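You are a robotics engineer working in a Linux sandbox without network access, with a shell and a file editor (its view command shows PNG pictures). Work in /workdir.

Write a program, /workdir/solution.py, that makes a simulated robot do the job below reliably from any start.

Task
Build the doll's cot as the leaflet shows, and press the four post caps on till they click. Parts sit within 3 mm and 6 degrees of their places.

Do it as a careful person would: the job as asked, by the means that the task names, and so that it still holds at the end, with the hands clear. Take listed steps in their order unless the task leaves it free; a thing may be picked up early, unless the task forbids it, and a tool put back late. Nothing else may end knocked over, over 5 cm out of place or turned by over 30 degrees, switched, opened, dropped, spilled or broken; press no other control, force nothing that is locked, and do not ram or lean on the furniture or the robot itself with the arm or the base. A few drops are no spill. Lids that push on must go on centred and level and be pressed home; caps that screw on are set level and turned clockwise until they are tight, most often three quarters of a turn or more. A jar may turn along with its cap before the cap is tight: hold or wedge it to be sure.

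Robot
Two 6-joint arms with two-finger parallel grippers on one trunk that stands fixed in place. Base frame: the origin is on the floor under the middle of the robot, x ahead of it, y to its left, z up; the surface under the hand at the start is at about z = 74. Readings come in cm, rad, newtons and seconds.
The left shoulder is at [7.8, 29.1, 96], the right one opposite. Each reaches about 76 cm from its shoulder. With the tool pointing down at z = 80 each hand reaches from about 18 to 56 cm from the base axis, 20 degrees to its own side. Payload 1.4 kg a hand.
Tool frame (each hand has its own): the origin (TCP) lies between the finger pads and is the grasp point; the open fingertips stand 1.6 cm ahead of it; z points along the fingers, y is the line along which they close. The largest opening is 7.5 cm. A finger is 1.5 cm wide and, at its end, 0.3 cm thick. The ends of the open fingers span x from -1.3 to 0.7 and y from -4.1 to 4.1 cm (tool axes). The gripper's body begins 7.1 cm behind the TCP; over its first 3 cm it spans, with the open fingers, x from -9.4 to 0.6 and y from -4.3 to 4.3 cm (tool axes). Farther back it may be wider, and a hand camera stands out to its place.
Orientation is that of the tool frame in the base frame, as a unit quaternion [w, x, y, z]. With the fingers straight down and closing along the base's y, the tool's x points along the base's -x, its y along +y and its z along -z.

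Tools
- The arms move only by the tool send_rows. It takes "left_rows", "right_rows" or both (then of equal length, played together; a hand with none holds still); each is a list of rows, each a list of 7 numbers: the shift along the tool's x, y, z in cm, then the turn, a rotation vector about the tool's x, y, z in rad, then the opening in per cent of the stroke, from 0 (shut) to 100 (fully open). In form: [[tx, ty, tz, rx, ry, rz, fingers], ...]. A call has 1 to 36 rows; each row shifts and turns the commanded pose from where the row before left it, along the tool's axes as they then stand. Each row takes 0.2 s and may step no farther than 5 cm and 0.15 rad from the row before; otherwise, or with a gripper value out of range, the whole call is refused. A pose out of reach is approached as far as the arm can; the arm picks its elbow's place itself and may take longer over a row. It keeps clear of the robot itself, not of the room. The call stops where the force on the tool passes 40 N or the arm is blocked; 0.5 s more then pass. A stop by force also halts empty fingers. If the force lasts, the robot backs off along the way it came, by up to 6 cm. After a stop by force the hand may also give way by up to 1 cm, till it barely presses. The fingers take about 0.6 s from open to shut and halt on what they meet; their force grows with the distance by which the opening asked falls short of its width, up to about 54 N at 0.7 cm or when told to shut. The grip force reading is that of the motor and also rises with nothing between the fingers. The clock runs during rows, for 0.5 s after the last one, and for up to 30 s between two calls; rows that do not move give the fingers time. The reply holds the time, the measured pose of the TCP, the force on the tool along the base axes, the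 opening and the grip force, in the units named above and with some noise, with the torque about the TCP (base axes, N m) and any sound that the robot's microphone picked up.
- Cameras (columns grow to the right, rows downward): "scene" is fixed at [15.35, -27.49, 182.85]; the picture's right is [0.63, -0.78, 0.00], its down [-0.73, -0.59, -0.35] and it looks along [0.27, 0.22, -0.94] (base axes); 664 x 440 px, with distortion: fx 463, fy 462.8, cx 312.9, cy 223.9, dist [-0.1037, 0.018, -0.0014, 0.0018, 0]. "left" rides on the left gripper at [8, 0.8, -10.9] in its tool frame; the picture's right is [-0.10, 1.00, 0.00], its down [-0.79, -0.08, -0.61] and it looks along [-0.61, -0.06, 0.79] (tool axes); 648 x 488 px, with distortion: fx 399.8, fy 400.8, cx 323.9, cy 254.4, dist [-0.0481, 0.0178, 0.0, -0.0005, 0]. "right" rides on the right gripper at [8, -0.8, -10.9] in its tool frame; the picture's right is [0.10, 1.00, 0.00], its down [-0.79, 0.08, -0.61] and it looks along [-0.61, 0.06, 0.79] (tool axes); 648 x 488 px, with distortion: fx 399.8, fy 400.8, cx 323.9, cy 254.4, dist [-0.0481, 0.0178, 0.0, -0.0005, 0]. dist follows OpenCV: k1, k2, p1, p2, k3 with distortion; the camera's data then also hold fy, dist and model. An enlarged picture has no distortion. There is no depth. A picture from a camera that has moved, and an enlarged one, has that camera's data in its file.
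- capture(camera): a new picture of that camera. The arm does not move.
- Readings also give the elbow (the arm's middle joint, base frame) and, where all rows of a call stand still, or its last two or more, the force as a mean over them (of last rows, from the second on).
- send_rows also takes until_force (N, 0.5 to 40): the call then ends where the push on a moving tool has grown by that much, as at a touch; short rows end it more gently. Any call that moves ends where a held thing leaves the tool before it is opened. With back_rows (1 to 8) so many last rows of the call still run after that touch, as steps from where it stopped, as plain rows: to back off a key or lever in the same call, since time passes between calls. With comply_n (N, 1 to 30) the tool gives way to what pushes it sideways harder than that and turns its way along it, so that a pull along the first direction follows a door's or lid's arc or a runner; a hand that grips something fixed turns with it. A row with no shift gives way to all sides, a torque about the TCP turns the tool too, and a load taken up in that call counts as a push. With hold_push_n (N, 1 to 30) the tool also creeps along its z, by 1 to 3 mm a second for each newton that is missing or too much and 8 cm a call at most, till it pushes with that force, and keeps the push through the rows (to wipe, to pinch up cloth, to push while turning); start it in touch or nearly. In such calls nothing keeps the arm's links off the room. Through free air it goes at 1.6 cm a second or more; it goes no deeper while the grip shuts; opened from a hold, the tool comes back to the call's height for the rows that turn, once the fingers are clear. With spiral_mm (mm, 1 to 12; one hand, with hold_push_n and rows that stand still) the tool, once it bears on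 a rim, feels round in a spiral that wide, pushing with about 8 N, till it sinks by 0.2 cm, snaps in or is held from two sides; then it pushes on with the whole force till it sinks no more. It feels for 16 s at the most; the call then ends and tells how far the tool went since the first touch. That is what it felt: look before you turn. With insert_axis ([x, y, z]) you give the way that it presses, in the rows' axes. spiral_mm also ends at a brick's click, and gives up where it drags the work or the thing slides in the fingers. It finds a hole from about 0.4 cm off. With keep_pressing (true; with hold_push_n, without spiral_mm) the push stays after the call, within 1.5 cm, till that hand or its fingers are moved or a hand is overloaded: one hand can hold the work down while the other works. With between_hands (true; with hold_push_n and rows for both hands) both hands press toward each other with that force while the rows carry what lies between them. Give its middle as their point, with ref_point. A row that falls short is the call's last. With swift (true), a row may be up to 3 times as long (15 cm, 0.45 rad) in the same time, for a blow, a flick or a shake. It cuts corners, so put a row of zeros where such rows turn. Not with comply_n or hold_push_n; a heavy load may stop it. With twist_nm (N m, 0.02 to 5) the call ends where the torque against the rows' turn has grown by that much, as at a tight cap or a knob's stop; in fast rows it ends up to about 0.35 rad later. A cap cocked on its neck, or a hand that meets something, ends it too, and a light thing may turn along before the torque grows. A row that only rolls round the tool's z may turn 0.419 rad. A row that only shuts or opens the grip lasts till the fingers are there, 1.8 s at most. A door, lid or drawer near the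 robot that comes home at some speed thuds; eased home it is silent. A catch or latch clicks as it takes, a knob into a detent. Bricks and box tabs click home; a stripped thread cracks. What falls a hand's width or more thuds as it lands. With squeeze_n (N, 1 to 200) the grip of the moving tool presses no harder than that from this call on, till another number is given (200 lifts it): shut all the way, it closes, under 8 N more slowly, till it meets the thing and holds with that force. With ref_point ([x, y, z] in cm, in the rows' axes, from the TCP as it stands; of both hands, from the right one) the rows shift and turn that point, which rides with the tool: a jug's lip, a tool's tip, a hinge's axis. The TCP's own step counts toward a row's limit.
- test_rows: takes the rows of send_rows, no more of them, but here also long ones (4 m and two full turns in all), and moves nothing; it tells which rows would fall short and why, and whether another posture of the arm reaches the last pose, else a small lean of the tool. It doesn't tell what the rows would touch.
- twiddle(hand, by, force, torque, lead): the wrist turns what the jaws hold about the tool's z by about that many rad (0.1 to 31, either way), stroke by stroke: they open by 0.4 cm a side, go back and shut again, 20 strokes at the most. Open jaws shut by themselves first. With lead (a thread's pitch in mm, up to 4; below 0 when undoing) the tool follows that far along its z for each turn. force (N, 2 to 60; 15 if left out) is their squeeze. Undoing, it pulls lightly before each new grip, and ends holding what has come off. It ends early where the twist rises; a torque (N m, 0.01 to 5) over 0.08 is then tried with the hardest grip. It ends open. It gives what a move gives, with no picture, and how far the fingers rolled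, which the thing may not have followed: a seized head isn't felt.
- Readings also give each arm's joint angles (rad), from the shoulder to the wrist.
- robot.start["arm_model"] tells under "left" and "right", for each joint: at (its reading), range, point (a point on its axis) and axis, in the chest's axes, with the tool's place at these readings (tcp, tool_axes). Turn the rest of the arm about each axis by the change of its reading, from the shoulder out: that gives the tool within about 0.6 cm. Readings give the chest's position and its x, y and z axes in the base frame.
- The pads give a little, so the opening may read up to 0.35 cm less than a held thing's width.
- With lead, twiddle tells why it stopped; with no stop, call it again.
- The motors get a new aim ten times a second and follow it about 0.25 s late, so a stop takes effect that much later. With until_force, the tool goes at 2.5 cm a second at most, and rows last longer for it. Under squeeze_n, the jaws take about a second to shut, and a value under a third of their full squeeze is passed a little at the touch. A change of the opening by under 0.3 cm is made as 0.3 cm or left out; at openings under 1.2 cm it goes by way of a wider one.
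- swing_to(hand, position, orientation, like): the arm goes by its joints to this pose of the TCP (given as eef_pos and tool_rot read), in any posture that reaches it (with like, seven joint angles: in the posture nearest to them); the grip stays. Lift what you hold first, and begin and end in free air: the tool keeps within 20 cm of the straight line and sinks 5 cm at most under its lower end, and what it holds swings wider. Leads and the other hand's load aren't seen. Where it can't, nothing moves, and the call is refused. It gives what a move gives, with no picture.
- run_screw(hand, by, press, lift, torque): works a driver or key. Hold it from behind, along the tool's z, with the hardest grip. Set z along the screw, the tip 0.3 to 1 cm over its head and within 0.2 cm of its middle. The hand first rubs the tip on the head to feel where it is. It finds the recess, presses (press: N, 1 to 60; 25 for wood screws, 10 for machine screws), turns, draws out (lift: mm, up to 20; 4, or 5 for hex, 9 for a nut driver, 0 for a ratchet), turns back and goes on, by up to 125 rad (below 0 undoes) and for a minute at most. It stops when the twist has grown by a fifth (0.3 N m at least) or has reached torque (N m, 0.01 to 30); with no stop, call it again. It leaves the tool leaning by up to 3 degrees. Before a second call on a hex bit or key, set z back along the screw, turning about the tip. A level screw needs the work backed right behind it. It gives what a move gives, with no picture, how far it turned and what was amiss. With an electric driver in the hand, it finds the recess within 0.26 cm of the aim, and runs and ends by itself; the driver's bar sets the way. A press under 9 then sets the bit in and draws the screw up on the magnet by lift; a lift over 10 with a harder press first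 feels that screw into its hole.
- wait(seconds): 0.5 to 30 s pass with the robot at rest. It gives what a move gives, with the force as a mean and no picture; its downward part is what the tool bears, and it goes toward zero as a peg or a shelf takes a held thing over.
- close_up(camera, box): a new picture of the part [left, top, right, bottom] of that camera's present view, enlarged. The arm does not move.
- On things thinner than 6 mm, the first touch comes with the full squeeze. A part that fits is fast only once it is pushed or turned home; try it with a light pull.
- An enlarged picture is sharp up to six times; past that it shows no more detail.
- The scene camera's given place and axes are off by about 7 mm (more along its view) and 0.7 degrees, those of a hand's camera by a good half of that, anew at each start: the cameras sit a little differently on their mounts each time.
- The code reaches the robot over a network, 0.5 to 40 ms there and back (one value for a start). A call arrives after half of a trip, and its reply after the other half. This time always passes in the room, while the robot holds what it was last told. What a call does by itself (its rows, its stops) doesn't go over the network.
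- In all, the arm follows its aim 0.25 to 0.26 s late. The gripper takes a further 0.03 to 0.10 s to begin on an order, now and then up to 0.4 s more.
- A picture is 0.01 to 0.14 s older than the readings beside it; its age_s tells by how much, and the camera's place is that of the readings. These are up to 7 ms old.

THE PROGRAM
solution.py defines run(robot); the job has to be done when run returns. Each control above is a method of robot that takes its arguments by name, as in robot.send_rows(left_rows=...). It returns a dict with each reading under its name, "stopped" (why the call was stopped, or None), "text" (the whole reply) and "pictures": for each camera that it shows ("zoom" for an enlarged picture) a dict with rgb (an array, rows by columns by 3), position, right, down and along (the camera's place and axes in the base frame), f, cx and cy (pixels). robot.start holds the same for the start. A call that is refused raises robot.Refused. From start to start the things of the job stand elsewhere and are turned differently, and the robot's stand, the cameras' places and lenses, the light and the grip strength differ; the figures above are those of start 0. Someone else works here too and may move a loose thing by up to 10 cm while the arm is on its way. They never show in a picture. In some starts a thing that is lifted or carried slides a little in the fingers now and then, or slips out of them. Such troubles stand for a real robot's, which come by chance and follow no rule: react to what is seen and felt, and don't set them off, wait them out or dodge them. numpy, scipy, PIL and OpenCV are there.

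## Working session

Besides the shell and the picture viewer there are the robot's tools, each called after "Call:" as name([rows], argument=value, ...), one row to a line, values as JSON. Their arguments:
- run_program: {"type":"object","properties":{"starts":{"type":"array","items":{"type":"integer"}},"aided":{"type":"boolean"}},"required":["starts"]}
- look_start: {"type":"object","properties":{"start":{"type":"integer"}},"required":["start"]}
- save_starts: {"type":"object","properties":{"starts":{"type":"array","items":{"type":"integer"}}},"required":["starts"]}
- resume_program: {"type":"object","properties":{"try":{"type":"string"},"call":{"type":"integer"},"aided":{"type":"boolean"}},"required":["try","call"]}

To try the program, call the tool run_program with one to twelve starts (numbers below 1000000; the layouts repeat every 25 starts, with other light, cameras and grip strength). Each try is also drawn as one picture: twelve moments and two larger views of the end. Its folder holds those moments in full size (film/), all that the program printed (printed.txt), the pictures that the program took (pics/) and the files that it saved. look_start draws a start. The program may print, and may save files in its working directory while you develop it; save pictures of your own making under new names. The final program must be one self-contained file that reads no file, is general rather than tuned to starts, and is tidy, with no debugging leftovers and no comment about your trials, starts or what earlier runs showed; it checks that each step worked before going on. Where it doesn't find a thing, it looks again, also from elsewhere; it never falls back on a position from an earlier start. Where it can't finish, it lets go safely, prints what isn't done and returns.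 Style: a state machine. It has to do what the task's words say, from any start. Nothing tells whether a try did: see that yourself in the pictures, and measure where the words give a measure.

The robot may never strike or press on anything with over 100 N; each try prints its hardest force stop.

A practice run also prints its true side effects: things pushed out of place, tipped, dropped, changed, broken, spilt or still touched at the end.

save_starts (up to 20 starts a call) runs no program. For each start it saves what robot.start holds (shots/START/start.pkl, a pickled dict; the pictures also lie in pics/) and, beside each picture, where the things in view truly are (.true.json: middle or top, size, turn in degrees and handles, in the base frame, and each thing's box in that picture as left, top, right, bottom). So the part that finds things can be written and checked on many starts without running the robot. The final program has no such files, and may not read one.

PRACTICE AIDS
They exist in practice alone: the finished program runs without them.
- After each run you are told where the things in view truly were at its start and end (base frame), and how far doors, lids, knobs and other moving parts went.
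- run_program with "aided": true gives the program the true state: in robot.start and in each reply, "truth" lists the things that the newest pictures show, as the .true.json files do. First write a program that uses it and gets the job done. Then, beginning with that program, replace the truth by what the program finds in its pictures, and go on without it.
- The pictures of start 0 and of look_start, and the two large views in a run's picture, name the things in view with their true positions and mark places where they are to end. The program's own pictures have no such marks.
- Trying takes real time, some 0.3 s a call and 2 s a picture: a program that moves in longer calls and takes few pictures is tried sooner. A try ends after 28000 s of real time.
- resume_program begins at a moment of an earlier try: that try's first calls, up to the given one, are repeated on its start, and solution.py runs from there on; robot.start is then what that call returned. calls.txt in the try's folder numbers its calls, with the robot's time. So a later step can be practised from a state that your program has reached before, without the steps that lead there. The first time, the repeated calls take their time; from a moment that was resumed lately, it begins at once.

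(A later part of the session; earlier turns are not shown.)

```bash
cd /workdir && wc -l src/* tools/*
```

```text
   171 src/a_geom.py
    79 src/b_solid.py
   207 src/c_parts.py
   239 src/d_pic.py
   126 src/e_calib.py
   171 src/f_arm.py
   292 src/g_sight.py
    83 src/h_route.py
   176 src/i_plan.py
   294 src/j_planner.py
    85 src/l_moves.py
   440 src/m_job.py
    20 tools/batch.py
    20 tools/brief.py
    11 tools/build.py
    13 tools/chk.py
    64 tools/dbg.py
   137 tools/devwrap.py
    71 tools/dry.py
    32 tools/expbase.py
    26 tools/framefit.py
    21 tools/lay.py
     7 tools/mklay.py
    15 tools/mont.py
    50 tools/paramfit.py
    31 tools/plantest.py
     4 tools/pt.sh
    25 tools/topview.py
  2910 total
```

```bash
cd /workdir && cat src/m_job.py
```

```text
# ---------------------------------------------------------------- the job

SURVEY = {"left": (-0.9, -0.6, -0.3, 0.0, 0.3), "right": (0.9, 0.55, 0.2, -0.1, -0.4, -0.7)}  # headings
CALIBRATION_VIEWS = 4
MOST_SETBACKS, MOST_ERRANDS = 9, 70  # for one part, and in all
FRAME_WEIGHT, DRAG_PUSH = 4.0, 3.0
PECKS = [(0, 0), (0, 0), (0.1, 0), (-0.1, 0), (0, 0.1), (0, -0.1), (0.2, 0.1), (-0.2, -0.1), (0.1, -0.2), (-0.1, 0.2)]
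BOARD_CORNERS = np.array([(0, -5.75, 0), (0, 5.75, 0)])
# With a board's first corner in its groove: that corner's depth and shift, and the board's roll and yaw about it.
BOARD_WIGGLE = np.array([(-0.5, -0.3, 0.05, 0), (-0.6, -0.3, 0.045, 0.03), (-0.65, -0.3, 0.04, 0),
                         (-0.7, -0.3, 0.035, -0.03), (-0.75, -0.2, 0.03, 0)])


def cocked(x, y, roll, yaw=0.0):
    """A board's pose, shifted, and turned about its first corner."""
    return shift(*BOARD_CORNERS[0] + (x, y, 0)) @ turn(x=roll) @ turn(z=yaw) @ shift(*-BOARD_CORNERS[0])


class Job:
    """The state machine: each state does one step and returns the next state."""

    def __init__(self, robot):
        self.link, self.calibration = Link(robot), Calibration()
        self.arms = {hand: Arm(self.link, self.calibration, hand) for hand in SIDE}
        self.sight = Sight(self.link, self.calibration)
        self.mover, self.planner, self.frame = Mover(self.arms, self.sight), Planner(self.arms, self.sight), self.sight.frame
        self.errand, self.errands, self.searches, self.views = None, 0, 0, []
        self.askew, self.watched, self.surveyed = np.eye(4), False, False

    def step(self, state):
        try:
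            return state()
        except Trouble as trouble:
            print(f"Setback: {trouble}.")
            dbg("TROUBLE", trouble)
            self.planner.setbacks += 1
            return self.give_up if self.planner.setbacks > MOST_SETBACKS else self.recover

    @property
    def held(self):
        return next((thing for thing in self.sight.kit if isinstance(thing.parent, Arm)), None)

    # ---- finding the kit

    def survey(self):
        """Each hand looks over its side of the table."""
        for arm in self.arms.values():
            arm.find_aim()
            self.mover.rest(arm)
        self.views = []
        for hand, arm in self.arms.items():
            own = []
            for i, heading in enumerate(SURVEY[hand]):
                heading += 0.1 * self.planner.setbacks * (-1) ** self.planner.setbacks
                self.mover.go(arm, fan_pose(hand, heading, *((26, 105, 0.3) if i % 2 else (20, 100, 0.0))))
                own.append(self.sight.look(arm))
            self.mover.rest(arm)
            self.sight.learn_mount(own)
            self.views += own
        if not self.sight.take_stock(self.views):
            raise Trouble("the frame is not in sight")
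        return self.calibrate

    def calibrate(self):
        """Each hand looks at the frame from several sides, which tells how the hand truly lies."""
        for hand, arm in self.arms.items():
            poses = self.mover.free_viewpoints(arm, apply(self.frame.pose, (0, 0, 6)), 12.0 if not self.sight.missing() else OVERHEAD)
            postures, taken = arm.solve(poses), [view.q for view in self.views if view.hand == hand]
            for _ in range(CALIBRATION_VIEWS):
                novelty = np.linalg.norm((postures[:, None] - taken) * [1, 1, 1, 1, 1, 0.5], axis=2).min(1)
                self.mover.go(arm, poses[novelty.argmax()])
                taken.append(arm.q)
                self.views.append(self.sight.look(arm))
                self.sight.sight_frame(self.views[-1], wide=True)
            self.mover.rest(arm)
        self.sight.take_stock(self.views)
        self.views, self.surveyed, self.planner.setbacks = [], True, 0
        return self.choose

    def search(self):
        """Looks over the table again, each time from other places, till nothing is missing."""
        self.searches += 1
        middle = np.array([45, -12, TABLE]) if self.frame.place is None else self.frame.pose[:3, 3]
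        spots = [middle + (x, y, 0) for x, y in ((0, 0), (14, 0), (-14, 0), (8, 22), (-10, 22), (12, -24), (-12, -24), (0, -42))]
        for spot in spots:
            arm = self.arms["left" if spot[1] > (-1) ** self.searches * 12 else "right"]
            self.mover.rest(self.mover.other(arm))
            poses = self.mover.free_viewpoints(arm, spot)
            self.mover.travel(arm, poses[self.planner.dice.integers(len(poses))])
            view = self.sight.look(arm)
            if self.sight.sight_frame(view, wide=True) or self.frame.place is not None:
                for thing in self.sight.missing():
                    self.sight.find(thing, [view])
            if not self.sight.missing():
                break
        return self.choose

    # ---- choosing and fetching

    def choose(self):
        if not self.planner.open_steps():
            return self.finish
        if self.frame.place is None or self.sight.missing() and self.searches < 2:
            return self.search
        self.errands += 1
        if self.errands > MOST_ERRANDS:
            return self.give_up
        self.errand, self.askew, self.watched = self.planner.next_errand(self.held), np.eye(4), False
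        if self.errand is None:
            self.searches = min(self.searches, 1)
            raise Trouble("there is no way to go on")
        return self.onward() if self.held else self.approach

    def onward(self):
        return self.hand_over if self.errand.sequel else self.carry if self.errand.slot else self.set_down

    def sighted(self, arm, thing):
        """Looks for a thing, and at the frame if it is in view."""
        view, was = self.sight.look(arm), thing.root.place
        if thing.root is self.frame:
            return self.sight.sight_frame(view, wide=True)
        self.sight.sight_frame(view)
        fit = self.sight.sight_loose(view, thing.root)
        if not fit:
            thing.root.place = was
        return fit

    def seek(self, arm, thing, near):
        """Looks for a thing from above, from up to three places."""
        middle = apply(thing.pose, (0, 0, min(thing.kind.height / 2, 6)))
        for lookout in self.mover.lookouts(arm, middle, near, [other for other in self.planner.standing() if other.root is not thing.root]):
            self.mover.travel(arm, lookout)
            if self.sighted(arm, thing):
                return
        thing.root.place, self.searches = None, 0
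        raise Trouble(f"the {thing.kind.name} is gone")

    def approach(self):
        """Goes to the thing and looks at it on the way and from close by."""
        errand = self.errand
        arm, thing, was = errand.arm, errand.thing, (errand.thing.pose, self.frame.pose)

        def moved_meanwhile():
            return differs(was[0], thing.pose, 1.5, 0.2) or differs(was[1], self.frame.pose, 1.0, 0.1)

        self.mover.rest(self.mover.other(arm))
        self.mover.rise(arm)
        arm.set_opening(errand.width + 2 * errand.spare)
        self.seek(arm, thing, thing.pose @ errand.grasp)
        if not moved_meanwhile():
            self.mover.go(arm, lifted(thing.pose @ errand.grasp, errand.lift))
            if not self.sighted(arm, thing) and in_view(arm.hand, arm.pose, apply(thing.pose, (0, 0, thing.kind.height / 2))):
                self.seek(arm, thing, arm.pose)
        dbg("change", to_vec(inv(was[0]) @ thing.pose))
        return self.choose if moved_meanwhile() else self.drag if isinstance(errand, Drag) else self.grip

    def descend(self, goal):
        arm, lift = self.errand.arm, self.errand.lift
        if differs(arm.pose, lifted(goal, lift), 2.0, 0.2):
            self.mover.go(arm, lifted(goal, lift))
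        arm.glide(lifted(goal, lift - 1.5))
        arm.glide(lifted(goal, 0.4))

    def shut(self, errand, goal, spread):
        """Shuts the fingers on the thing, and from then on knows it as held."""
        arm, thing = errand.arm, errand.thing
        arm.settle(goal, within=0.12, tries=3)
        dbg("grasp miss", arm.miss(goal, (0, 0, 0), 6))
        arm.set_opening(errand.width + 0.3)
        arm.set_opening(0)
        dbg("opening", arm.opening, errand.width)
        if not -0.45 < arm.opening - errand.width < 0.3:
            raise Trouble(f"the fingers missed the {thing.kind.name}")
        thing.place, thing.parent = from_vec(to_vec(inv(arm.pose) @ goal) * [1, 0, 1, 0, 1, 0]) @ inv(errand.grasp), arm
        self.calibration.put_held(thing.place, spread)
        self.planner.filled = {slot: part for slot, part in self.planner.filled.items() if part is not thing}

    def grip(self):
        errand = self.errand
        arm, goal = errand.arm, errand.thing.pose @ errand.grasp
        self.descend(goal)
        self.shut(errand, goal, IN_HAND)
        if errand.thing is self.frame:
            arm.effort = np.array([0, 0, FRAME_WEIGHT]), apply(self.frame.place, (0, 0, 5))
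        arm.glide(lifted(arm.pose, errand.lift), free=False)
        return self.onward()

    def drag(self):
        """Presses the shut fingers on a flat part and draws it along."""
        errand = self.errand
        arm, part, start = errand.arm, errand.thing, errand.thing.pose @ errand.grasp
        self.descend(start)
        arm.effort = np.array([0, 0, -DRAG_PUSH]), FINGERTIPS.mean(0)
        arm.glide(start, free=False)
        touched = arm.pose
        dbg("touch", arm.miss(start, (0, 0, 1.6), 6), arm.reading("ft_force"))
        arm.glide(errand.target @ errand.grasp, speed=0.8, free=False)
        dbg("drawn", arm.miss(errand.target @ errand.grasp, (0, 0, 1.6), 6), arm.reading("ft_force"))
        part.place = moved(part.place, (arm.pose - touched)[:3, 3] * [1, 1, 0])
        arm.relax()
        arm.glide(raised(arm.pose, errand.lift), free=False)
        self.seek(arm, part, arm.pose)
        dbg("dragged", to_vec(inv(errand.target) @ part.pose))
        return self.choose

    def let_go(self, arm, thing, place, parent=None):
        arm.relax()
        arm.set_opening(arm.opening + 2 * RELEASE + 0.1)
        thing.place, thing.parent = place, parent

    def set_down(self):
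        """Lays a part, or stands the frame, on the table."""
        errand = self.errand
        arm, thing = errand.arm, errand.thing
        above = raised(errand.target, errand.lift)
        if thing is self.frame:
            arm.glide(above @ inv(thing.place), speed=1.0, free=False)
        else:
            self.mover.travel(arm, above @ inv(thing.place))
            self.sight.sight_held(self.sight.look(arm), thing)
        arm.glide(raised(errand.target, 0.5) @ inv(thing.place), speed=1.0, free=False)
        arm.effort = NO_FORCE
        arm.glide(raised(errand.target, -0.15) @ inv(thing.place), free=False)
        self.let_go(arm, thing, flat(*thing.pose[:2, 3], TABLE, yaw_of(thing.pose)))
        if thing is self.frame:
            self.calibration.put_frame(thing.place, FRAME_MOVED / 4)
        arm.glide(lifted(arm.pose, errand.lift))
        self.seek(arm, thing, arm.pose)
        dbg("set down", to_vec(inv(errand.target) @ thing.pose))
        return self.choose

    def hand_over(self):
        """The other hand takes the board over in the air."""
        giver, board, sequel = self.errand.arm, self.errand.thing, self.errand.sequel
        taker = sequel.arm
        self.mover.rest(taker)
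        self.mover.travel(giver, self.errand.target @ inv(board.place))
        taker.set_opening(4.0)
        goal = board.pose @ sequel.grasp
        self.mover.go(taker, goal @ shift(z=-BACK_OFF))
        taker.glide(goal, speed=1.0)
        self.shut(sequel, goal, SLID * 0.6)
        self.errand = sequel
        giver.set_opening(4.0)
        giver.glide(giver.pose @ shift(z=-BACK_OFF))
        self.mover.rest(giver)
        return self.carry

    # ---- setting a part in

    def aim_at(self, height):
        """The tool's pose that has the held part so high above its place."""
        return raised(self.frame.pose @ self.errand.target @ self.askew, height) @ inv(self.errand.thing.place)

    def height(self, point=(0, 0, 0)):
        """How high a point of the held part's foot is above its place."""
        return apply(inv(self.frame.pose @ self.errand.target) @ self.errand.thing.pose, point)[..., 2]

    def carry(self):
        """Looks at the frame, and brings the part over its slot."""
        arm, part, was = self.errand.arm, self.errand.thing, self.frame.pose
        self.mover.rest(self.mover.other(arm))
        self.seek(arm, self.frame, self.aim_at(0))
        if differs(was, self.frame.pose, 1.0, 0.1):
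            return self.choose
        if part.kind not in BOARDS:
            self.sight.sight_held(self.sight.look(arm), part)
        self.mover.go(arm, self.aim_at(self.errand.slot.entries[0] + 1.5))
        self.watched = part.kind in BOARDS
        if self.watched:
            self.mover.watch(self.mover.other(arm), part)
        self.sight_both()
        if differs(was, self.frame.pose, 1.0, 0.1):
            return self.choose
        return self.enter_board if part.kind in BOARDS else self.enter

    def sight_both(self):
        """Looks at the frame and the held part; with the other hand too for a board, which stands edgewise to its own camera."""
        arm, part = self.errand.arm, self.errand.thing
        views = [self.sight.look(eye) for eye in [self.mover.other(arm)] * self.watched + [arm]]
        frame_seen = any([self.sight.sight_frame(view, wide=view is views[0]) for view in views])
        part_seen = any([self.sight.sight_held(view, part) for view in (views[:1] if part.kind in BOARDS else views)])
        if not (frame_seen and part_seen):
            if self.watched:
                raise Trouble(f"the {(part if frame_seen else self.frame).kind.name} is out of sight")
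            self.watched = True
            self.mover.watch(self.mover.other(arm), part)
            self.sight_both()

    def foot(self):
        """The point of the tool that is steered, and how much a turn counts."""
        part = self.errand.thing
        return part.place[:3, 3], max(6.0, part.kind.half.max())

    def align(self, height):
        """Brings the held part to rest so high above its place, by sight."""
        arm = self.errand.arm
        for _ in range(3):
            for stop in np.arange(height, self.height() - 0.3, 0.5)[::-1]:
                arm.creep(self.aim_at(stop), *self.foot())
            arm.settle(self.aim_at(height), *self.foot(), 0.07)
            before = arm.miss(self.aim_at(height), *self.foot())
            self.sight_both()
            dbg("miss", before, "seen", arm.miss(self.aim_at(height), *self.foot()))
            if norm(arm.miss(self.aim_at(height), *self.foot())[:2]) < 0.1:
                break

    def touch_down(self, entry):
        self.align(entry + 0.5)
        for stop in (0.3, 0.1, -0.15):
            self.errand.arm.creep(self.aim_at(entry + stop), *self.foot())

    def back_out(self, entry):
        arm = self.errand.arm
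        arm.relax()
        arm.glide(raised(arm.pose, entry + 1.2 - self.height()), free=False)
        self.calibration.doubt(self.calibration.FRAME, FRAME_NUDGED)
        self.sight_both()

    def enter(self):
        """Lowers the part onto its opening; where it does not sink in, lifts it and tries close by."""
        arm, part, entry = self.errand.arm, self.errand.thing, self.errand.slot.entries[-1]
        for x, y in PECKS:
            self.askew = shift(x, y)
            self.touch_down(entry)
            arm.glide(raised(arm.pose, -0.5), free=False)
            arm.press((0, 0, -4), self.foot()[0])
            dbg("  press", self.height() - entry)
            if self.height() < entry - 0.45:
                return self.seat
            self.back_out(entry)
        raise Trouble(f"the {part.kind.name} does not go in")

    def enter_board(self):
        """Dips one corner of the board into its groove, then sways the other one down into the groove opposite."""
        arm, board, (pins, entry) = self.errand.arm, self.errand.thing, self.errand.slot.entries
        if self.height() > pins:
            self.align(pins + 0.6)
        for x, y in PECKS:
            self.askew = cocked(x, 0.1 + y, 0.05)
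            self.touch_down(entry)
            arm.press((0, 0, -2.5), apply(board.place, BOARD_CORNERS[0]))
            dbg("  press", self.height(BOARD_CORNERS) - entry)
            if self.height(BOARD_CORNERS[0]) < entry - 0.38:
                path = []
                for depth, *sway in (key for a, b in zip(BOARD_WIGGLE, BOARD_WIGGLE[1:]) for key in np.linspace(a, b, 4, endpoint=False)):
                    self.askew = cocked(x, *sway)
                    path.append(self.aim_at(entry + depth))
                arm.follow(arm.solve(np.array(path)), still=1, free=False)
                arm.press((0, 0, -2), apply(board.place, BOARD_CORNERS[1]))
                dbg("  swayed", self.height(BOARD_CORNERS) - entry)
            arm.relax()
            self.calibration.doubt(self.calibration.FRAME, FRAME_NUDGED)
            self.sight_both()
            depths = self.height(BOARD_CORNERS) - entry
            dbg("  corners", depths)
            if depths.max() < -0.3:
                return self.seat
            if abs(depths).min() < 0.3:
                self.learn_touch(BOARD_CORNERS[abs(depths).argmin()])
            self.back_out(entry)
        raise Trouble(f"the {board.kind.name} does not go in")

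    def learn_touch(self, corner):
        """A corner of the board rests on a post, which tells its height better than a picture does."""
        calibration, arm = self.calibration, self.errand.arm
        calibration.learn_touch(lambda x: apply(calibration.tool(arm.hand, arm.q, x) @ calibration.held(x), corner)[2] - TABLE - POST_TOP, 0.05)
        self.errand.thing.place, self.frame.place = calibration.held(), calibration.frame()

    def seat(self):
        """Pushes the part home, a cap till it clicks, and lets go."""
        errand = self.errand
        arm, part = errand.arm, errand.thing
        self.askew = np.eye(4)
        arm.glide(self.aim_at(0), speed=0.8, free=False)
        dbg("  down", self.height())
        for _ in range(6 if part.kind is CAP else 3):
            arm.press((0, 0, -4.5), self.foot()[0])
            dbg("  home", self.height(), arm.reading("ft_force"), self.link.heard)
            if self.clicked() if part.kind is CAP else self.height() < 0.1:
                break
        if part.kind is not CAP and self.height() > 0.5:
            raise Trouble(f"the {part.kind.name} sticks")
        self.let_go(arm, part, raised(errand.target, max(self.height(), 0)), self.frame)
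        arm.glide(raised(arm.pose, 3.0))
        return self.check

    def clicked(self):
        return "snap" in self.link.heard or "click" in self.link.heard

    def check(self):
        """Looks whether the part sits in its place."""
        errand, part = self.errand, self.errand.thing
        self.calibration.doubt(self.calibration.FRAME, FRAME_NUDGED)
        view = self.sight.look(self.mover.other(errand.arm) if self.watched else errand.arm)
        self.sight.sight_frame(view)
        part.place = errand.target
        fit = self.sight.fit_placed(view, part)
        dbg("placed", fit.count, round(fit.share, 2), fit.x, truth_error(self.sight, part), self.link.heard)
        self.planner.filled[errand.slot] = part
        self.planner.setbacks, self.link.heard = 0, ""
        return self.choose

    # ---- setbacks and the end

    def recover(self):
        """Takes stock of what the hands still hold, and draws them back."""
        for arm in self.arms.values():
            thing = next(iter(self.mover.load(arm)), None)
            if thing and arm.opening < GRASPS[thing.kind].widths[0] - 0.5:
                dbg("LOST", thing.kind.name, thing.pose[:3, 3])
                thing.place, thing.parent, self.searches, thing = None, None, 0, None
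            if thing is self.frame:
                self.errand.target = flat(*thing.pose[:2, 3], TABLE, yaw_of(thing.pose))
                return self.set_down
            arm.relax()
            if not thing and arm.grip == 0:
                arm.set_opening(arm.opening + 1.2)
            for _ in range(5):
                if gaps(arm.pose, self.mover.balls(arm), self.sight.known(but=self.mover.load(arm)))[0] > 1.0:
                    break
                arm.glide(lifted(arm.pose, 2.5), free=False)
        return self.choose if self.surveyed else self.survey

    def finish(self):
        for arm in self.arms.values():
            self.mover.rest(arm)
        print("The cot is built and its caps have clicked on.")

    def give_up(self):
        print("Not done:", ", ".join(slot.kinds[0].name for slot in SLOTS if slot not in self.planner.filled))


def run(robot):
    job = Job(robot)
    state = job.survey
    while state:
        state = job.step(state)
```

```bash
cd /workdir && cat src/a_geom.py src/b_solid.py src/c_parts.py
```

```text
import copy
import functools
import itertools
import math

import cv2
import numpy as np
from scipy import linalg, ndimage, optimize
from scipy.sparse import csgraph
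from scipy.spatial import ConvexHull
from scipy.spatial.transform import Rotation

# ---------------------------------------------------------------- poses


def pose(rot=None, at=(0, 0, 0)):
    """A 4 x 4 pose from a rotation matrix and a place."""
    T = np.eye(4)
    if rot is not None:
        T[:3, :3] = rot
    T[:3, 3] = at
    return T


def shift(x=0.0, y=0.0, z=0.0):
    return pose(None, (x, y, z))


def turn(x=0.0, y=0.0, z=0.0):
    return pose(cv2.Rodrigues(np.array([x, y, z], float))[0])


def flat(x, y, z, yaw):
    """An upright pose."""
    return shift(x, y, z) @ turn(z=yaw)


def inv(T):
    return pose(T[:3, :3].T, -T[:3, :3].T @ T[:3, 3])


def apply(T, points):
    return np.asarray(points, float) @ T[:3, :3].T + T[:3, 3]


def rotvec(T):
    return Rotation.from_matrix(T[:3, :3]).as_rotvec()


def to_vec(T):
    return np.r_[T[:3, 3], rotvec(T)]


def from_vec(v):
    return shift(*v[:3]) @ turn(*v[3:6])


def yaw_of(T):
    return math.atan2(T[1, 0], T[0, 0])


def wrap(angle, period=2 * math.pi):
    return (angle + period / 2) % period - period / 2


def unit(v):
    v = np.asarray(v, float)
    return v / np.maximum(np.linalg.norm(v, axis=-1, keepdims=True), 1e-12)


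def norm(v):
    return float(np.linalg.norm(v))


def moved(poses, by):
    """A pose or a stack of poses, shifted along the room's axes."""
    poses = np.array(poses)
    poses[..., :3, 3] += by
    return poses


def raised(poses, height):
    return moved(poses, (0, 0, height))


def between(A, B, share):
    """The pose that lies a share of the way from A to B."""
    T = A @ turn(*(share * rotvec(inv(A) @ B)))
    T[:3, 3] = A[:3, 3] + share * (B[:3, 3] - A[:3, 3])
    return T


DOWN = pose(np.diag([-1.0, 1.0, -1.0]))


def tool_pose(at, heading, pitch=0.0):
    """The tool with level jaws: its camera faces the heading, its fingers lean that way by pitch."""
    return flat(*at, heading) @ turn(y=-pitch) @ DOWN


# ---------------------------------------------------------------- the arms' build

SIDE = {"left": -1.0, "right": 1.0}
UPPER_ARM, FOREARM, FOREARM_KINK = 26.4, math.hypot(24.5, 6.0), math.atan2(6.0, 24.5)
WRIST_DROP = 7.4
WRIST_IN_TOOL = np.array([-4.4, 0.0, -16.63])
JOINT_LOW = np.array([-1.5, -1.2, 0.25, -1.53, 0.45, -2.05])
JOINT_HIGH = np.array([2.0, 2.05, 2.75, 1.53, 2.69, 2.05])


def shoulder(hand):
    return np.array([6.0, -30.0 * SIDE[hand], 96.0])


def hinge(axis, angle, at=(0, 0, 0)):
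    """A step followed by a turn about one of the three axes, for one angle or a stack of them."""
    T = np.tile(shift(*at), (*np.shape(angle), 1, 1))
    i, j = (axis + 1) % 3, (axis + 2) % 3
    T[..., i, i] = T[..., j, j] = np.cos(angle)
    T[..., j, i], T[..., i, j] = np.sin(angle), -np.sin(angle)
    return T


def chain(hand, q):
    """The six joints' points and axes, and the tool's pose, for one posture or a stack of them."""
    s, q, right_angle = SIDE[hand], np.moveaxis(np.asarray(q, float), -1, 0), math.pi / 2
    T, points, axes = np.eye(4), [], []
    for axis, sign, angle, step in ((2, s, q[0], shoulder(hand)), (1, 1, q[1], (2, 0, 0)),
                                    (1, 1, q[2] - right_angle, (0, 0, UPPER_ARM)), (1, 1, q[3] - right_angle, (24.5, 0, 6)),
                                    (0, -s, q[4] - right_angle, (0, 0, -WRIST_DROP)), (2, -s, q[5], (0, 0, 0))):
        T = T @ hinge(axis, sign * angle, step)
        points.append(T[..., :3, 3])
        axes.append(sign * T[..., :3, axis])
    return np.stack(points, -2), np.stack(axes, -2), T @ (DOWN @ shift(*-WRIST_IN_TOOL))


def forward(hand, q):
    return chain(hand, q)[2]


def jacobian(hand, q, point):
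    """The shift of a point that rides with the tool, and the tool's turn, for each joint's turn."""
    points, axes, _ = chain(hand, q)
    return np.vstack([np.cross(axes, point - points).T, axes.T])


def inverse(hand, T):
    """Joint angles for a pose or a stack of poses; where it is out of reach, the arm is stretched."""
    s = SIDE[hand]
    R = T[..., :3, :3]
    w = T[..., :3, 3] + R @ WRIST_IN_TOOL - shoulder(hand)
    az = np.arctan2(w[..., 1], w[..., 0])
    c, n = np.cos(az)[..., None], np.sin(az)[..., None]
    M = R * [-1, 1, -1]
    m0, m1 = c * M[..., 0, :] + n * M[..., 1, :], c * M[..., 1, :] - n * M[..., 0, :]
    lean = np.arctan2(m0[..., 2], M[..., 2, 2])
    sway = -np.arcsin(np.clip(m1[..., 2], -1, 1))
    roll = np.arctan2(m1[..., 0], m1[..., 1])
    dx = np.hypot(w[..., 0], w[..., 1]) - 2 + WRIST_DROP * np.sin(lean)
    dz = w[..., 2] + WRIST_DROP * np.cos(lean)
    span = np.hypot(dx, dz)
    bend = np.arccos(np.clip((span ** 2 - UPPER_ARM ** 2 - FOREARM ** 2) / (2 * UPPER_ARM * FOREARM), -1, 1))
    q1 = np.arctan2(dx, dz) - np.arctan2(FOREARM * np.sin(bend), UPPER_ARM + FOREARM * np.cos(bend))
    q2 = bend + FOREARM_KINK
    return np.stack([s * az, q1, q2, lean + math.pi - q1 - q2, math.pi / 2 - s * sway, -s * roll], -1)


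def room(q):
    """How far a posture is from the arm's limits, in about cm."""
    span = np.sqrt(UPPER_ARM ** 2 + FOREARM ** 2 + 2 * UPPER_ARM * FOREARM * np.cos(q[..., 2] - FOREARM_KINK))
    return np.minimum(15 * np.minimum(q - JOINT_LOW, JOINT_HIGH - q).min(-1), UPPER_ARM + FOREARM - span)


# ---------------------------------------------------------------- solids

WOOD, HOLE, BLUE, YELLOW, PINK, GREEN, WHITE, BROWN, METAL = range(9)
NOTHING = -1


class Solid:
    """A convex piece of one material, with sample points along its edges."""

    def __init__(self, corners, material, drawn=True, pitch=0.3):
        corners = np.asarray(corners, float)
        hull = ConvexHull(corners)
        self.material, self.corners = material, corners[hull.vertices]
        self.planes = np.unique(np.round(hull.equations, 5) + 0.0, axis=0)
        self.middle = (corners.min(0) + corners.max(0)) / 2
        self.radius = np.linalg.norm(corners - self.middle, axis=1).max()
        samples = []
        for face, (simplex, others) in enumerate(zip(hull.simplices, hull.neighbors)):
            for k, other in enumerate(others):
                n0, n1 = hull.equations[face, :3], hull.equations[other, :3]
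                if drawn and other > face and n0 @ n1 < 0.99995:
                    a, b = corners[np.delete(simplex, k)]
                    count = max(1, round(norm(b - a) / pitch))
                    samples += [np.r_[a + (b - a) * (i + 0.5) / count, unit(b - a), n0, n1] for i in range(count)]
        self.samples = np.array(samples).reshape(-1, 12)

    def depth(self, origin, rays):
        """How far each unit ray runs before it meets the solid."""
        slope = rays @ self.planes[:, :3].T
        slope[np.abs(slope) < 1e-9] = 1e-9
        t = -(self.planes[:, :3] @ origin + self.planes[:, 3]) / slope
        enter, leave = np.where(slope < 0, t, 0).max(1), np.where(slope > 0, t, np.inf).min(1)
        return np.where(enter < leave, enter, np.inf)


class Body:
    """A rigid thing made of solids. Its square edges count as creases if it is one plain piece, holes aside."""

    def __init__(self, solids):
        self.solids = solids
        self.samples = np.vstack([s.samples for s in solids])
        self.materials = np.concatenate([np.full(len(s.samples), s.material) for s in solids])
        plain = sum(s.material != HOLE for s in solids) == 1
        self.creases = plain & (self.materials != HOLE) & ((self.samples[:, 6:9] * self.samples[:, 9:]).sum(1) < 0.3)
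        self.corners = np.vstack([s.corners for s in solids])
        self.middles, self.radii = np.array([s.middle for s in solids]), np.array([s.radius for s in solids])


def box(xs, ys, zs, material, **options):
    return Solid(list(itertools.product(xs, ys, zs)), material, **options)


def round_solid(x, y, profile, material, sides=20, **options):
    """An upright solid of revolution from (radius, height) pairs."""
    a = np.arange(sides) * 2 * math.pi / sides
    grow = 2 / (1 + math.cos(math.pi / sides))
    rings = [np.c_[x + r * grow * np.cos(a), y + r * grow * np.sin(a), np.full(sides, z)] for r, z in profile]
    return Solid(np.vstack(rings), material, **options)


def hole(x, y, z, radius):
    return round_solid(x, y, [(radius, z - 0.02), (radius, z + 0.004)], HOLE, sides=14)


def cast(scene, rays):
    """Depth and material of what each ray from the camera meets in a list of (body, pose in the camera)."""
    depth, material = np.full(len(rays), np.inf), np.full(len(rays), NOTHING)
    for body, T in scene:
        origin, local = inv(T)[:3, 3], rays @ T[:3, :3]
        to_middles = body.middles - origin
        passing = (to_middles ** 2).sum(1)[:, None] - (to_middles @ local.T) ** 2 < body.radii[:, None] ** 2
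        for k in np.flatnonzero(passing.any(1)):
            near = np.flatnonzero(passing[k])
            found = body.solids[k].depth(origin, local[near])
            nearer = found < depth[near]
            depth[near[nearer]], material[near[nearer]] = found[nearer], body.solids[k].material
    return depth, material


# ---------------------------------------------------------------- the kit

TABLE = 74.0
BOTH = (-1, 1)
POST_X, POST_Y, POST_TOP, PIN_TOP, RAIL_TOP = 11.9, 6.4, 13.5, 16.0, 5.0
HOLES_X = (-6.9, -2.3, 2.3, 6.9)
TENON = 1.2


def block(xs, ys, zs, rounding=0.0):
    """The room that a piece takes: its middle, its half sizes, and a radius round its upright edges."""
    spans = np.array([xs, ys, zs], float)
    return np.r_[spans.mean(1), abs(spans[:, 1] - spans[:, 0]) / 2, rounding]


def column(x, y, zs, radius):
    return block((x, x), (y, y), zs, radius)


class Kind:
    """A sort of thing: how it looks and the room it takes. Its origin is under its middle."""

    def __init__(self, name, material, solids, blocks, symmetry=math.pi):
        self.name, self.material, self.body, self.symmetry = name, material, Body(solids), symmetry
        self.blocks = np.array(blocks)
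        self.half = abs(self.body.corners).max(0)[:2]
        self.height = self.body.corners[:, 2].max()


def frame_kind():
    solids, blocks = [], []
    for s in BOTH:
        side, end = ((-10.9, 10.9), (s * 5.3, s * 7.5), (3, RAIL_TOP)), ((s * 10.8, s * 13), (-5.4, 5.4), (3, RAIL_TOP))
        solids += [box(*side, WOOD), box(*end, WOOD), box((-10.9, 10.9), (s * 4.3, s * 5.3), (3, 3.8), WOOD)]
        blocks += [block(*side), block(*end), block((-10.9, 10.9), (s * 4.3, s * 5.3), (3, 4.5))]
    for sx, sy in itertools.product(BOTH, BOTH):
        x, y, wide = sx * POST_X, sy * POST_Y, (sx * 10.8, sx * 13)
        solids += [box(wide, (sy * 5.3, sy * 7.5), (0, RAIL_TOP), WOOD),
                   box(wide, (sy * 5.83, sy * 7.5), (RAIL_TOP, POST_TOP), WOOD),
                   round_solid(x, y, [(0.4, POST_TOP), (0.4, PIN_TOP - 0.15), (0.25, PIN_TOP)], WOOD)]
        solids += [box((x + k * 0.37, x + k * 1.1), (sy * 5.3, sy * 5.83), (RAIL_TOP, POST_TOP), WOOD) for k in BOTH]
        solids += [box((sx * a, sx * b), (sy * 4.3, sy * 5.3), (3.8, 4.5), WOOD) for a, b in ((1.87, 4.93), (8.67, 10.8))]
        solids += [hole(sx * h, y, RAIL_TOP, 0.4) for h in HOLES_X[2:]]
        blocks += [block(wide, (sy * 5.3, sy * 7.5), (0, POST_TOP)), column(x, y, (POST_TOP, PIN_TOP), 0.4)]
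    return Kind("frame", WOOD, solids, blocks)


def board_kind(name, material, side, top):
    def height(y):
        return top - (top - side) * (y / 5.75) ** 2

    outline = [(-5.75, 0), (5.75, 0)] + [(y, height(y)) for y in np.linspace(-5.75, 5.75, 13)]
    blocks = [block((-0.3, 0.3), (-y, y), (0, height(y - 1.0))) for y in (5.75, 4.4, 2.6)]
    return Kind(name, material, [Solid([(0.3 * s, y, z) for s in BOTH for y, z in outline], material)], blocks)


def plain_kind(name, material, x, y, height, extra=()):
    spans = (-x, x), (-y, y), (0, height)
    return Kind(name, material, [box(*spans, material), *extra], [block(*spans)])


FRAME = frame_kind()
PLOT = plain_kind("plot", WOOD, 13.0, 7.5, PIN_TOP)
SLAT = plain_kind("slat", BLUE, 1.8, 5.2, 1.0)
RAIL = plain_kind("top rail", WOOD, 13.0, 1.1, 1.4, [hole(x, 0, 1.4, 0.42) for x in (-POST_X, *HOLES_X, POST_X)])
HEADBOARD = board_kind("headboard", PINK, 7.85, 10.8)
FOOTBOARD = board_kind("footboard", GREEN, 6.05, 7.85)
SPINDLE = Kind("spindle", WHITE,
               [round_solid(0, 0, profile, WHITE, pitch=0.2) for profile in
                ([(0.25, 0), (0.4, 0.15), (0.4, TENON)], [(0.62, TENON), (0.62, 9.65)], [(0.4, 9.65), (0.4, 10.55), (0.25, 10.7)])],
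               [column(0, 0, (0, 10.7), 0.62)], symmetry=0.0)
CAP = Kind("post cap", YELLOW, [round_solid(0, 0, [(1.15, 0), (1.15, 1.52), (0.93, 2.09), (0.41, 2.4)], YELLOW, pitch=0.15)],
           [column(0, 0, (0, 2.4), 1.15)], symmetry=0.0)
STAND = plain_kind("spindle stand", BROWN, 4.69, 8.91, 2.5)
RACK = plain_kind("board rack", BROWN, 6.0, 4.0, 2.6)
SHEET = [apply(turn(y=0.53), (x, y, z)) for x in (0, 0.3) for y in (-21, 21) for z in (0.2, 30)]
LEAFLET = Kind("leaflet", WHITE, [Solid(SHEET, WHITE)],
               [block((0.586 * z - 0.3, 16), (-21, 21), (z, z + 2)) for z in range(0, 26, 2)], symmetry=2 * math.pi)
STAND_PLACES = [shift(x, y, 1.3) for x in (-2.5, 2.5) for y in (-6.75, -2.25, 2.25, 6.75)]
RACK_PLACES = {HEADBOARD: shift(-3.8, 0, 0.8), FOOTBOARD: shift(3.8, 0, 0.8)}

# ---------------------------------------------------------------- the hand

FULL_OPENING = 7.5
MOUNT = {"left": from_vec([8.0, 0.8, -10.9, -0.498, -0.548, 1.604]),
         "right": from_vec([8.0, -0.8, -10.9, -0.532, -0.484, 1.415])}
# Sections of a finger: z, front x, back x, and outer and inner y from the pad's face.
FINGER_SECTIONS = np.array([(1.6, 0.45, -0.34, 0.22, 0.0), (1.5, 0.62, -0.75, 0.265, 0.0), (-1.04, 0.55, -2.82, 0.766, 0.056),
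                            (-4.2, 0.62, -5.86, 2.01, 0.31), (-7.1, 0.62, -9.4, 2.4, 0.45)])


def finger_body(side):
    rings = [[(x, side * y, z) for x in (front, back) for y in (outer, inner)] for z, front, back, outer, inner in FINGER_SECTIONS]
    return [Solid(rings[i] + rings[i + 1], METAL, drawn=i < 3, pitch=0.12) for i in range(4)]


FINGERS = {side: Body(finger_body(side)) for side in BOTH}
PALM = Body([box((-9.4, 0.6), (-4.3, 4.3), (-10, -6.4), METAL, drawn=False)])


def hand_scene(mount, opening):
    """The fingers and the palm as their own camera sees them."""
    tool = inv(mount)
    return [(FINGERS[side], tool @ shift(y=side * opening / 2)) for side in BOTH] + [(PALM, tool)]


def finger_balls():
    """Balls (x, y, z, radius) that fill the finger on the +y side of a shut hand."""
    balls, z = [], 1.48
    while z > -7:
        front, back, outer, inner = (np.interp(-z, -FINGER_SECTIONS[:, 0], FINGER_SECTIONS[:, k]) for k in range(1, 5))
        radius = (outer - inner) / 2
        pitch = max(0.5, 1.3 * radius)
        balls += [(x, inner + radius, z, radius) for x in np.linspace(front - radius, back + radius, 1 + int((front - back) / pitch))]
        z -= pitch
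    return np.array(balls)


FINGER_BALLS = finger_balls()
PALM_BALLS = np.array([(x, y, -7.8, 1.2) for x in np.linspace(-8.3, -0.5, 5) for y in np.linspace(-3.4, 3.4, 5)]
                      + [(x, y, -10, 2.1) for x in (-7.3, -4.4, -1.5) for y in (-2.6, 0, 2.6)]
                      + [(-4.4, 0, z, r) for z, r in ((-12, 3.4), (-15, 3.6), (-18, 4.5), (-23, 4.5))]
                      + [(x, 0, -12, 1.3) for x in (0.5, 2.5, 4.5, 6.5)])


def hand_balls(hand, opening):
    finger = FINGER_BALLS + [0, opening / 2, 0, 0]
    return np.vstack([finger, finger * [1, -1, 1, 1], PALM_BALLS, np.r_[apply(MOUNT[hand], (0, 0, -1.2)), 2.1]])


def guarded(balls):
    """The balls of a hand that the robot keeps clear of its own body: not those of the fingers' backs."""
    return balls[(balls[:, 0] > -0.7) | (balls[:, 2] < -7.1)]


def skin_balls(kind, place):
    """Points about 1.2 cm apart on the faces of a kind's blocks, as balls."""
    balls = []
    for x, y, z, *half, rounding in kind.blocks:
        half[2] = max(half[2] - rounding, 0.0)
        grid = np.array(list(itertools.product(*(np.linspace(-h, h, 1 + math.ceil(2 * h / 1.2)) for h in half))))
        skin = grid[(abs(grid) > np.array(half) - 1e-6).any(1)]
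        balls.append(np.c_[apply(place, skin + [x, y, z]), np.full(len(skin), rounding)])
    return np.vstack(balls)


# ---------------------------------------------------------------- things and the room between them

TRUNK = Kind("trunk", METAL, PALM.solids,
             [block((-10, 8), (-38, 38), (0, 27)), block((0, 17.0), (-44, 44), (5, 6.5))] + [column(6, 30 * s, (0, 27), 9.0) for s in BOTH])
HAND = Kind("hand", METAL, PALM.solids,
            [block((-0.9 * (2.2 - z), 0.7), (-5, 5), (z, z + 1)) for z in np.arange(-5, 1)]
            + [block((-12, 3), (-8, 8), (-12, -4.5)), column(-4.4, 0, (-30, -12), 7.5), block((0, 13), (-5.5, 5.5), (-16.5, -7))])
FOREARM_TUBE = Kind("forearm", METAL, PALM.solids, [column(0, 0, (-6, FOREARM + 6), 8.0)])


class Thing:
    """Something of a kind, placed in the room or on a parent: another thing or a hand."""

    def __init__(self, kind, place=None, parent=None):
        self.kind, self.place, self.parent = kind, place, parent

    @property
    def pose(self):
        return self.place if self.parent is None else self.parent.pose @ self.place

    @property
    def root(self):
        """The thing that it stands on or in, else itself."""
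        return self.parent if isinstance(self.parent, Thing) else self

    def hand_to(self, parent):
        """Changes the parent and stays where it is."""
        self.place, self.parent = self.pose if parent is None else inv(parent.pose) @ self.pose, parent


BODY = [Thing(TRUNK, shift(z=TABLE))]


def clearance(poses, balls, things, enough=4.0):
    """For each of a stack of poses, the least gap between the balls that ride with it and the things, up to `enough`."""
    poses = np.reshape(poses, (-1, 4, 4))
    points = (balls[:, :3] @ poses[:, :3, :3].transpose(0, 2, 1) + poses[:, None, :3, 3]).reshape(-1, 3)
    radii, gaps = np.tile(balls[:, 3], len(poses)), np.full(len(points), float(enough))
    for thing in things:
        T, blocks = thing.pose, thing.kind.blocks
        outer = blocks[:, 3:6] + blocks[:, 6:] * [1, 1, 0]
        low, high = (blocks[:, :3] - outer).min(0), (blocks[:, :3] + outer).max(0)
        middle, half = apply(T, (low + high) / 2), abs(T[:3, :3]) @ (high - low) / 2
        near = np.flatnonzero(abs(points[:, 0] - middle[0]) - radii < half[0] + enough)
        for axis in (1, 2):
            near = near[abs(points[near, axis] - middle[axis]) - radii[near] < half[axis] + enough]
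        if len(near):
            local = (points[near] - T[:3, 3]) @ T[:3, :3]
            for piece in blocks:
                x, y, z = (abs(local - piece[:3]) - piece[3:6]).T
                side = np.hypot(np.maximum(x, 0), np.maximum(y, 0)) + np.minimum(np.maximum(x, y), 0) - piece[6]
                gap = np.hypot(np.maximum(side, 0), np.maximum(z, 0)) + np.minimum(np.maximum(side, z), 0)
                gaps[near] = np.minimum(gaps[near], gap - radii[near])
    return gaps.reshape(len(poses), -1).min(1, initial=enough)


def height_over_table(poses, balls):
    poses = np.reshape(poses, (-1, 4, 4))
    return (poses[:, 2, :3] @ balls[:, :3].T + poses[:, 2, 3:] - balls[:, 3]).min(1) - TABLE
```

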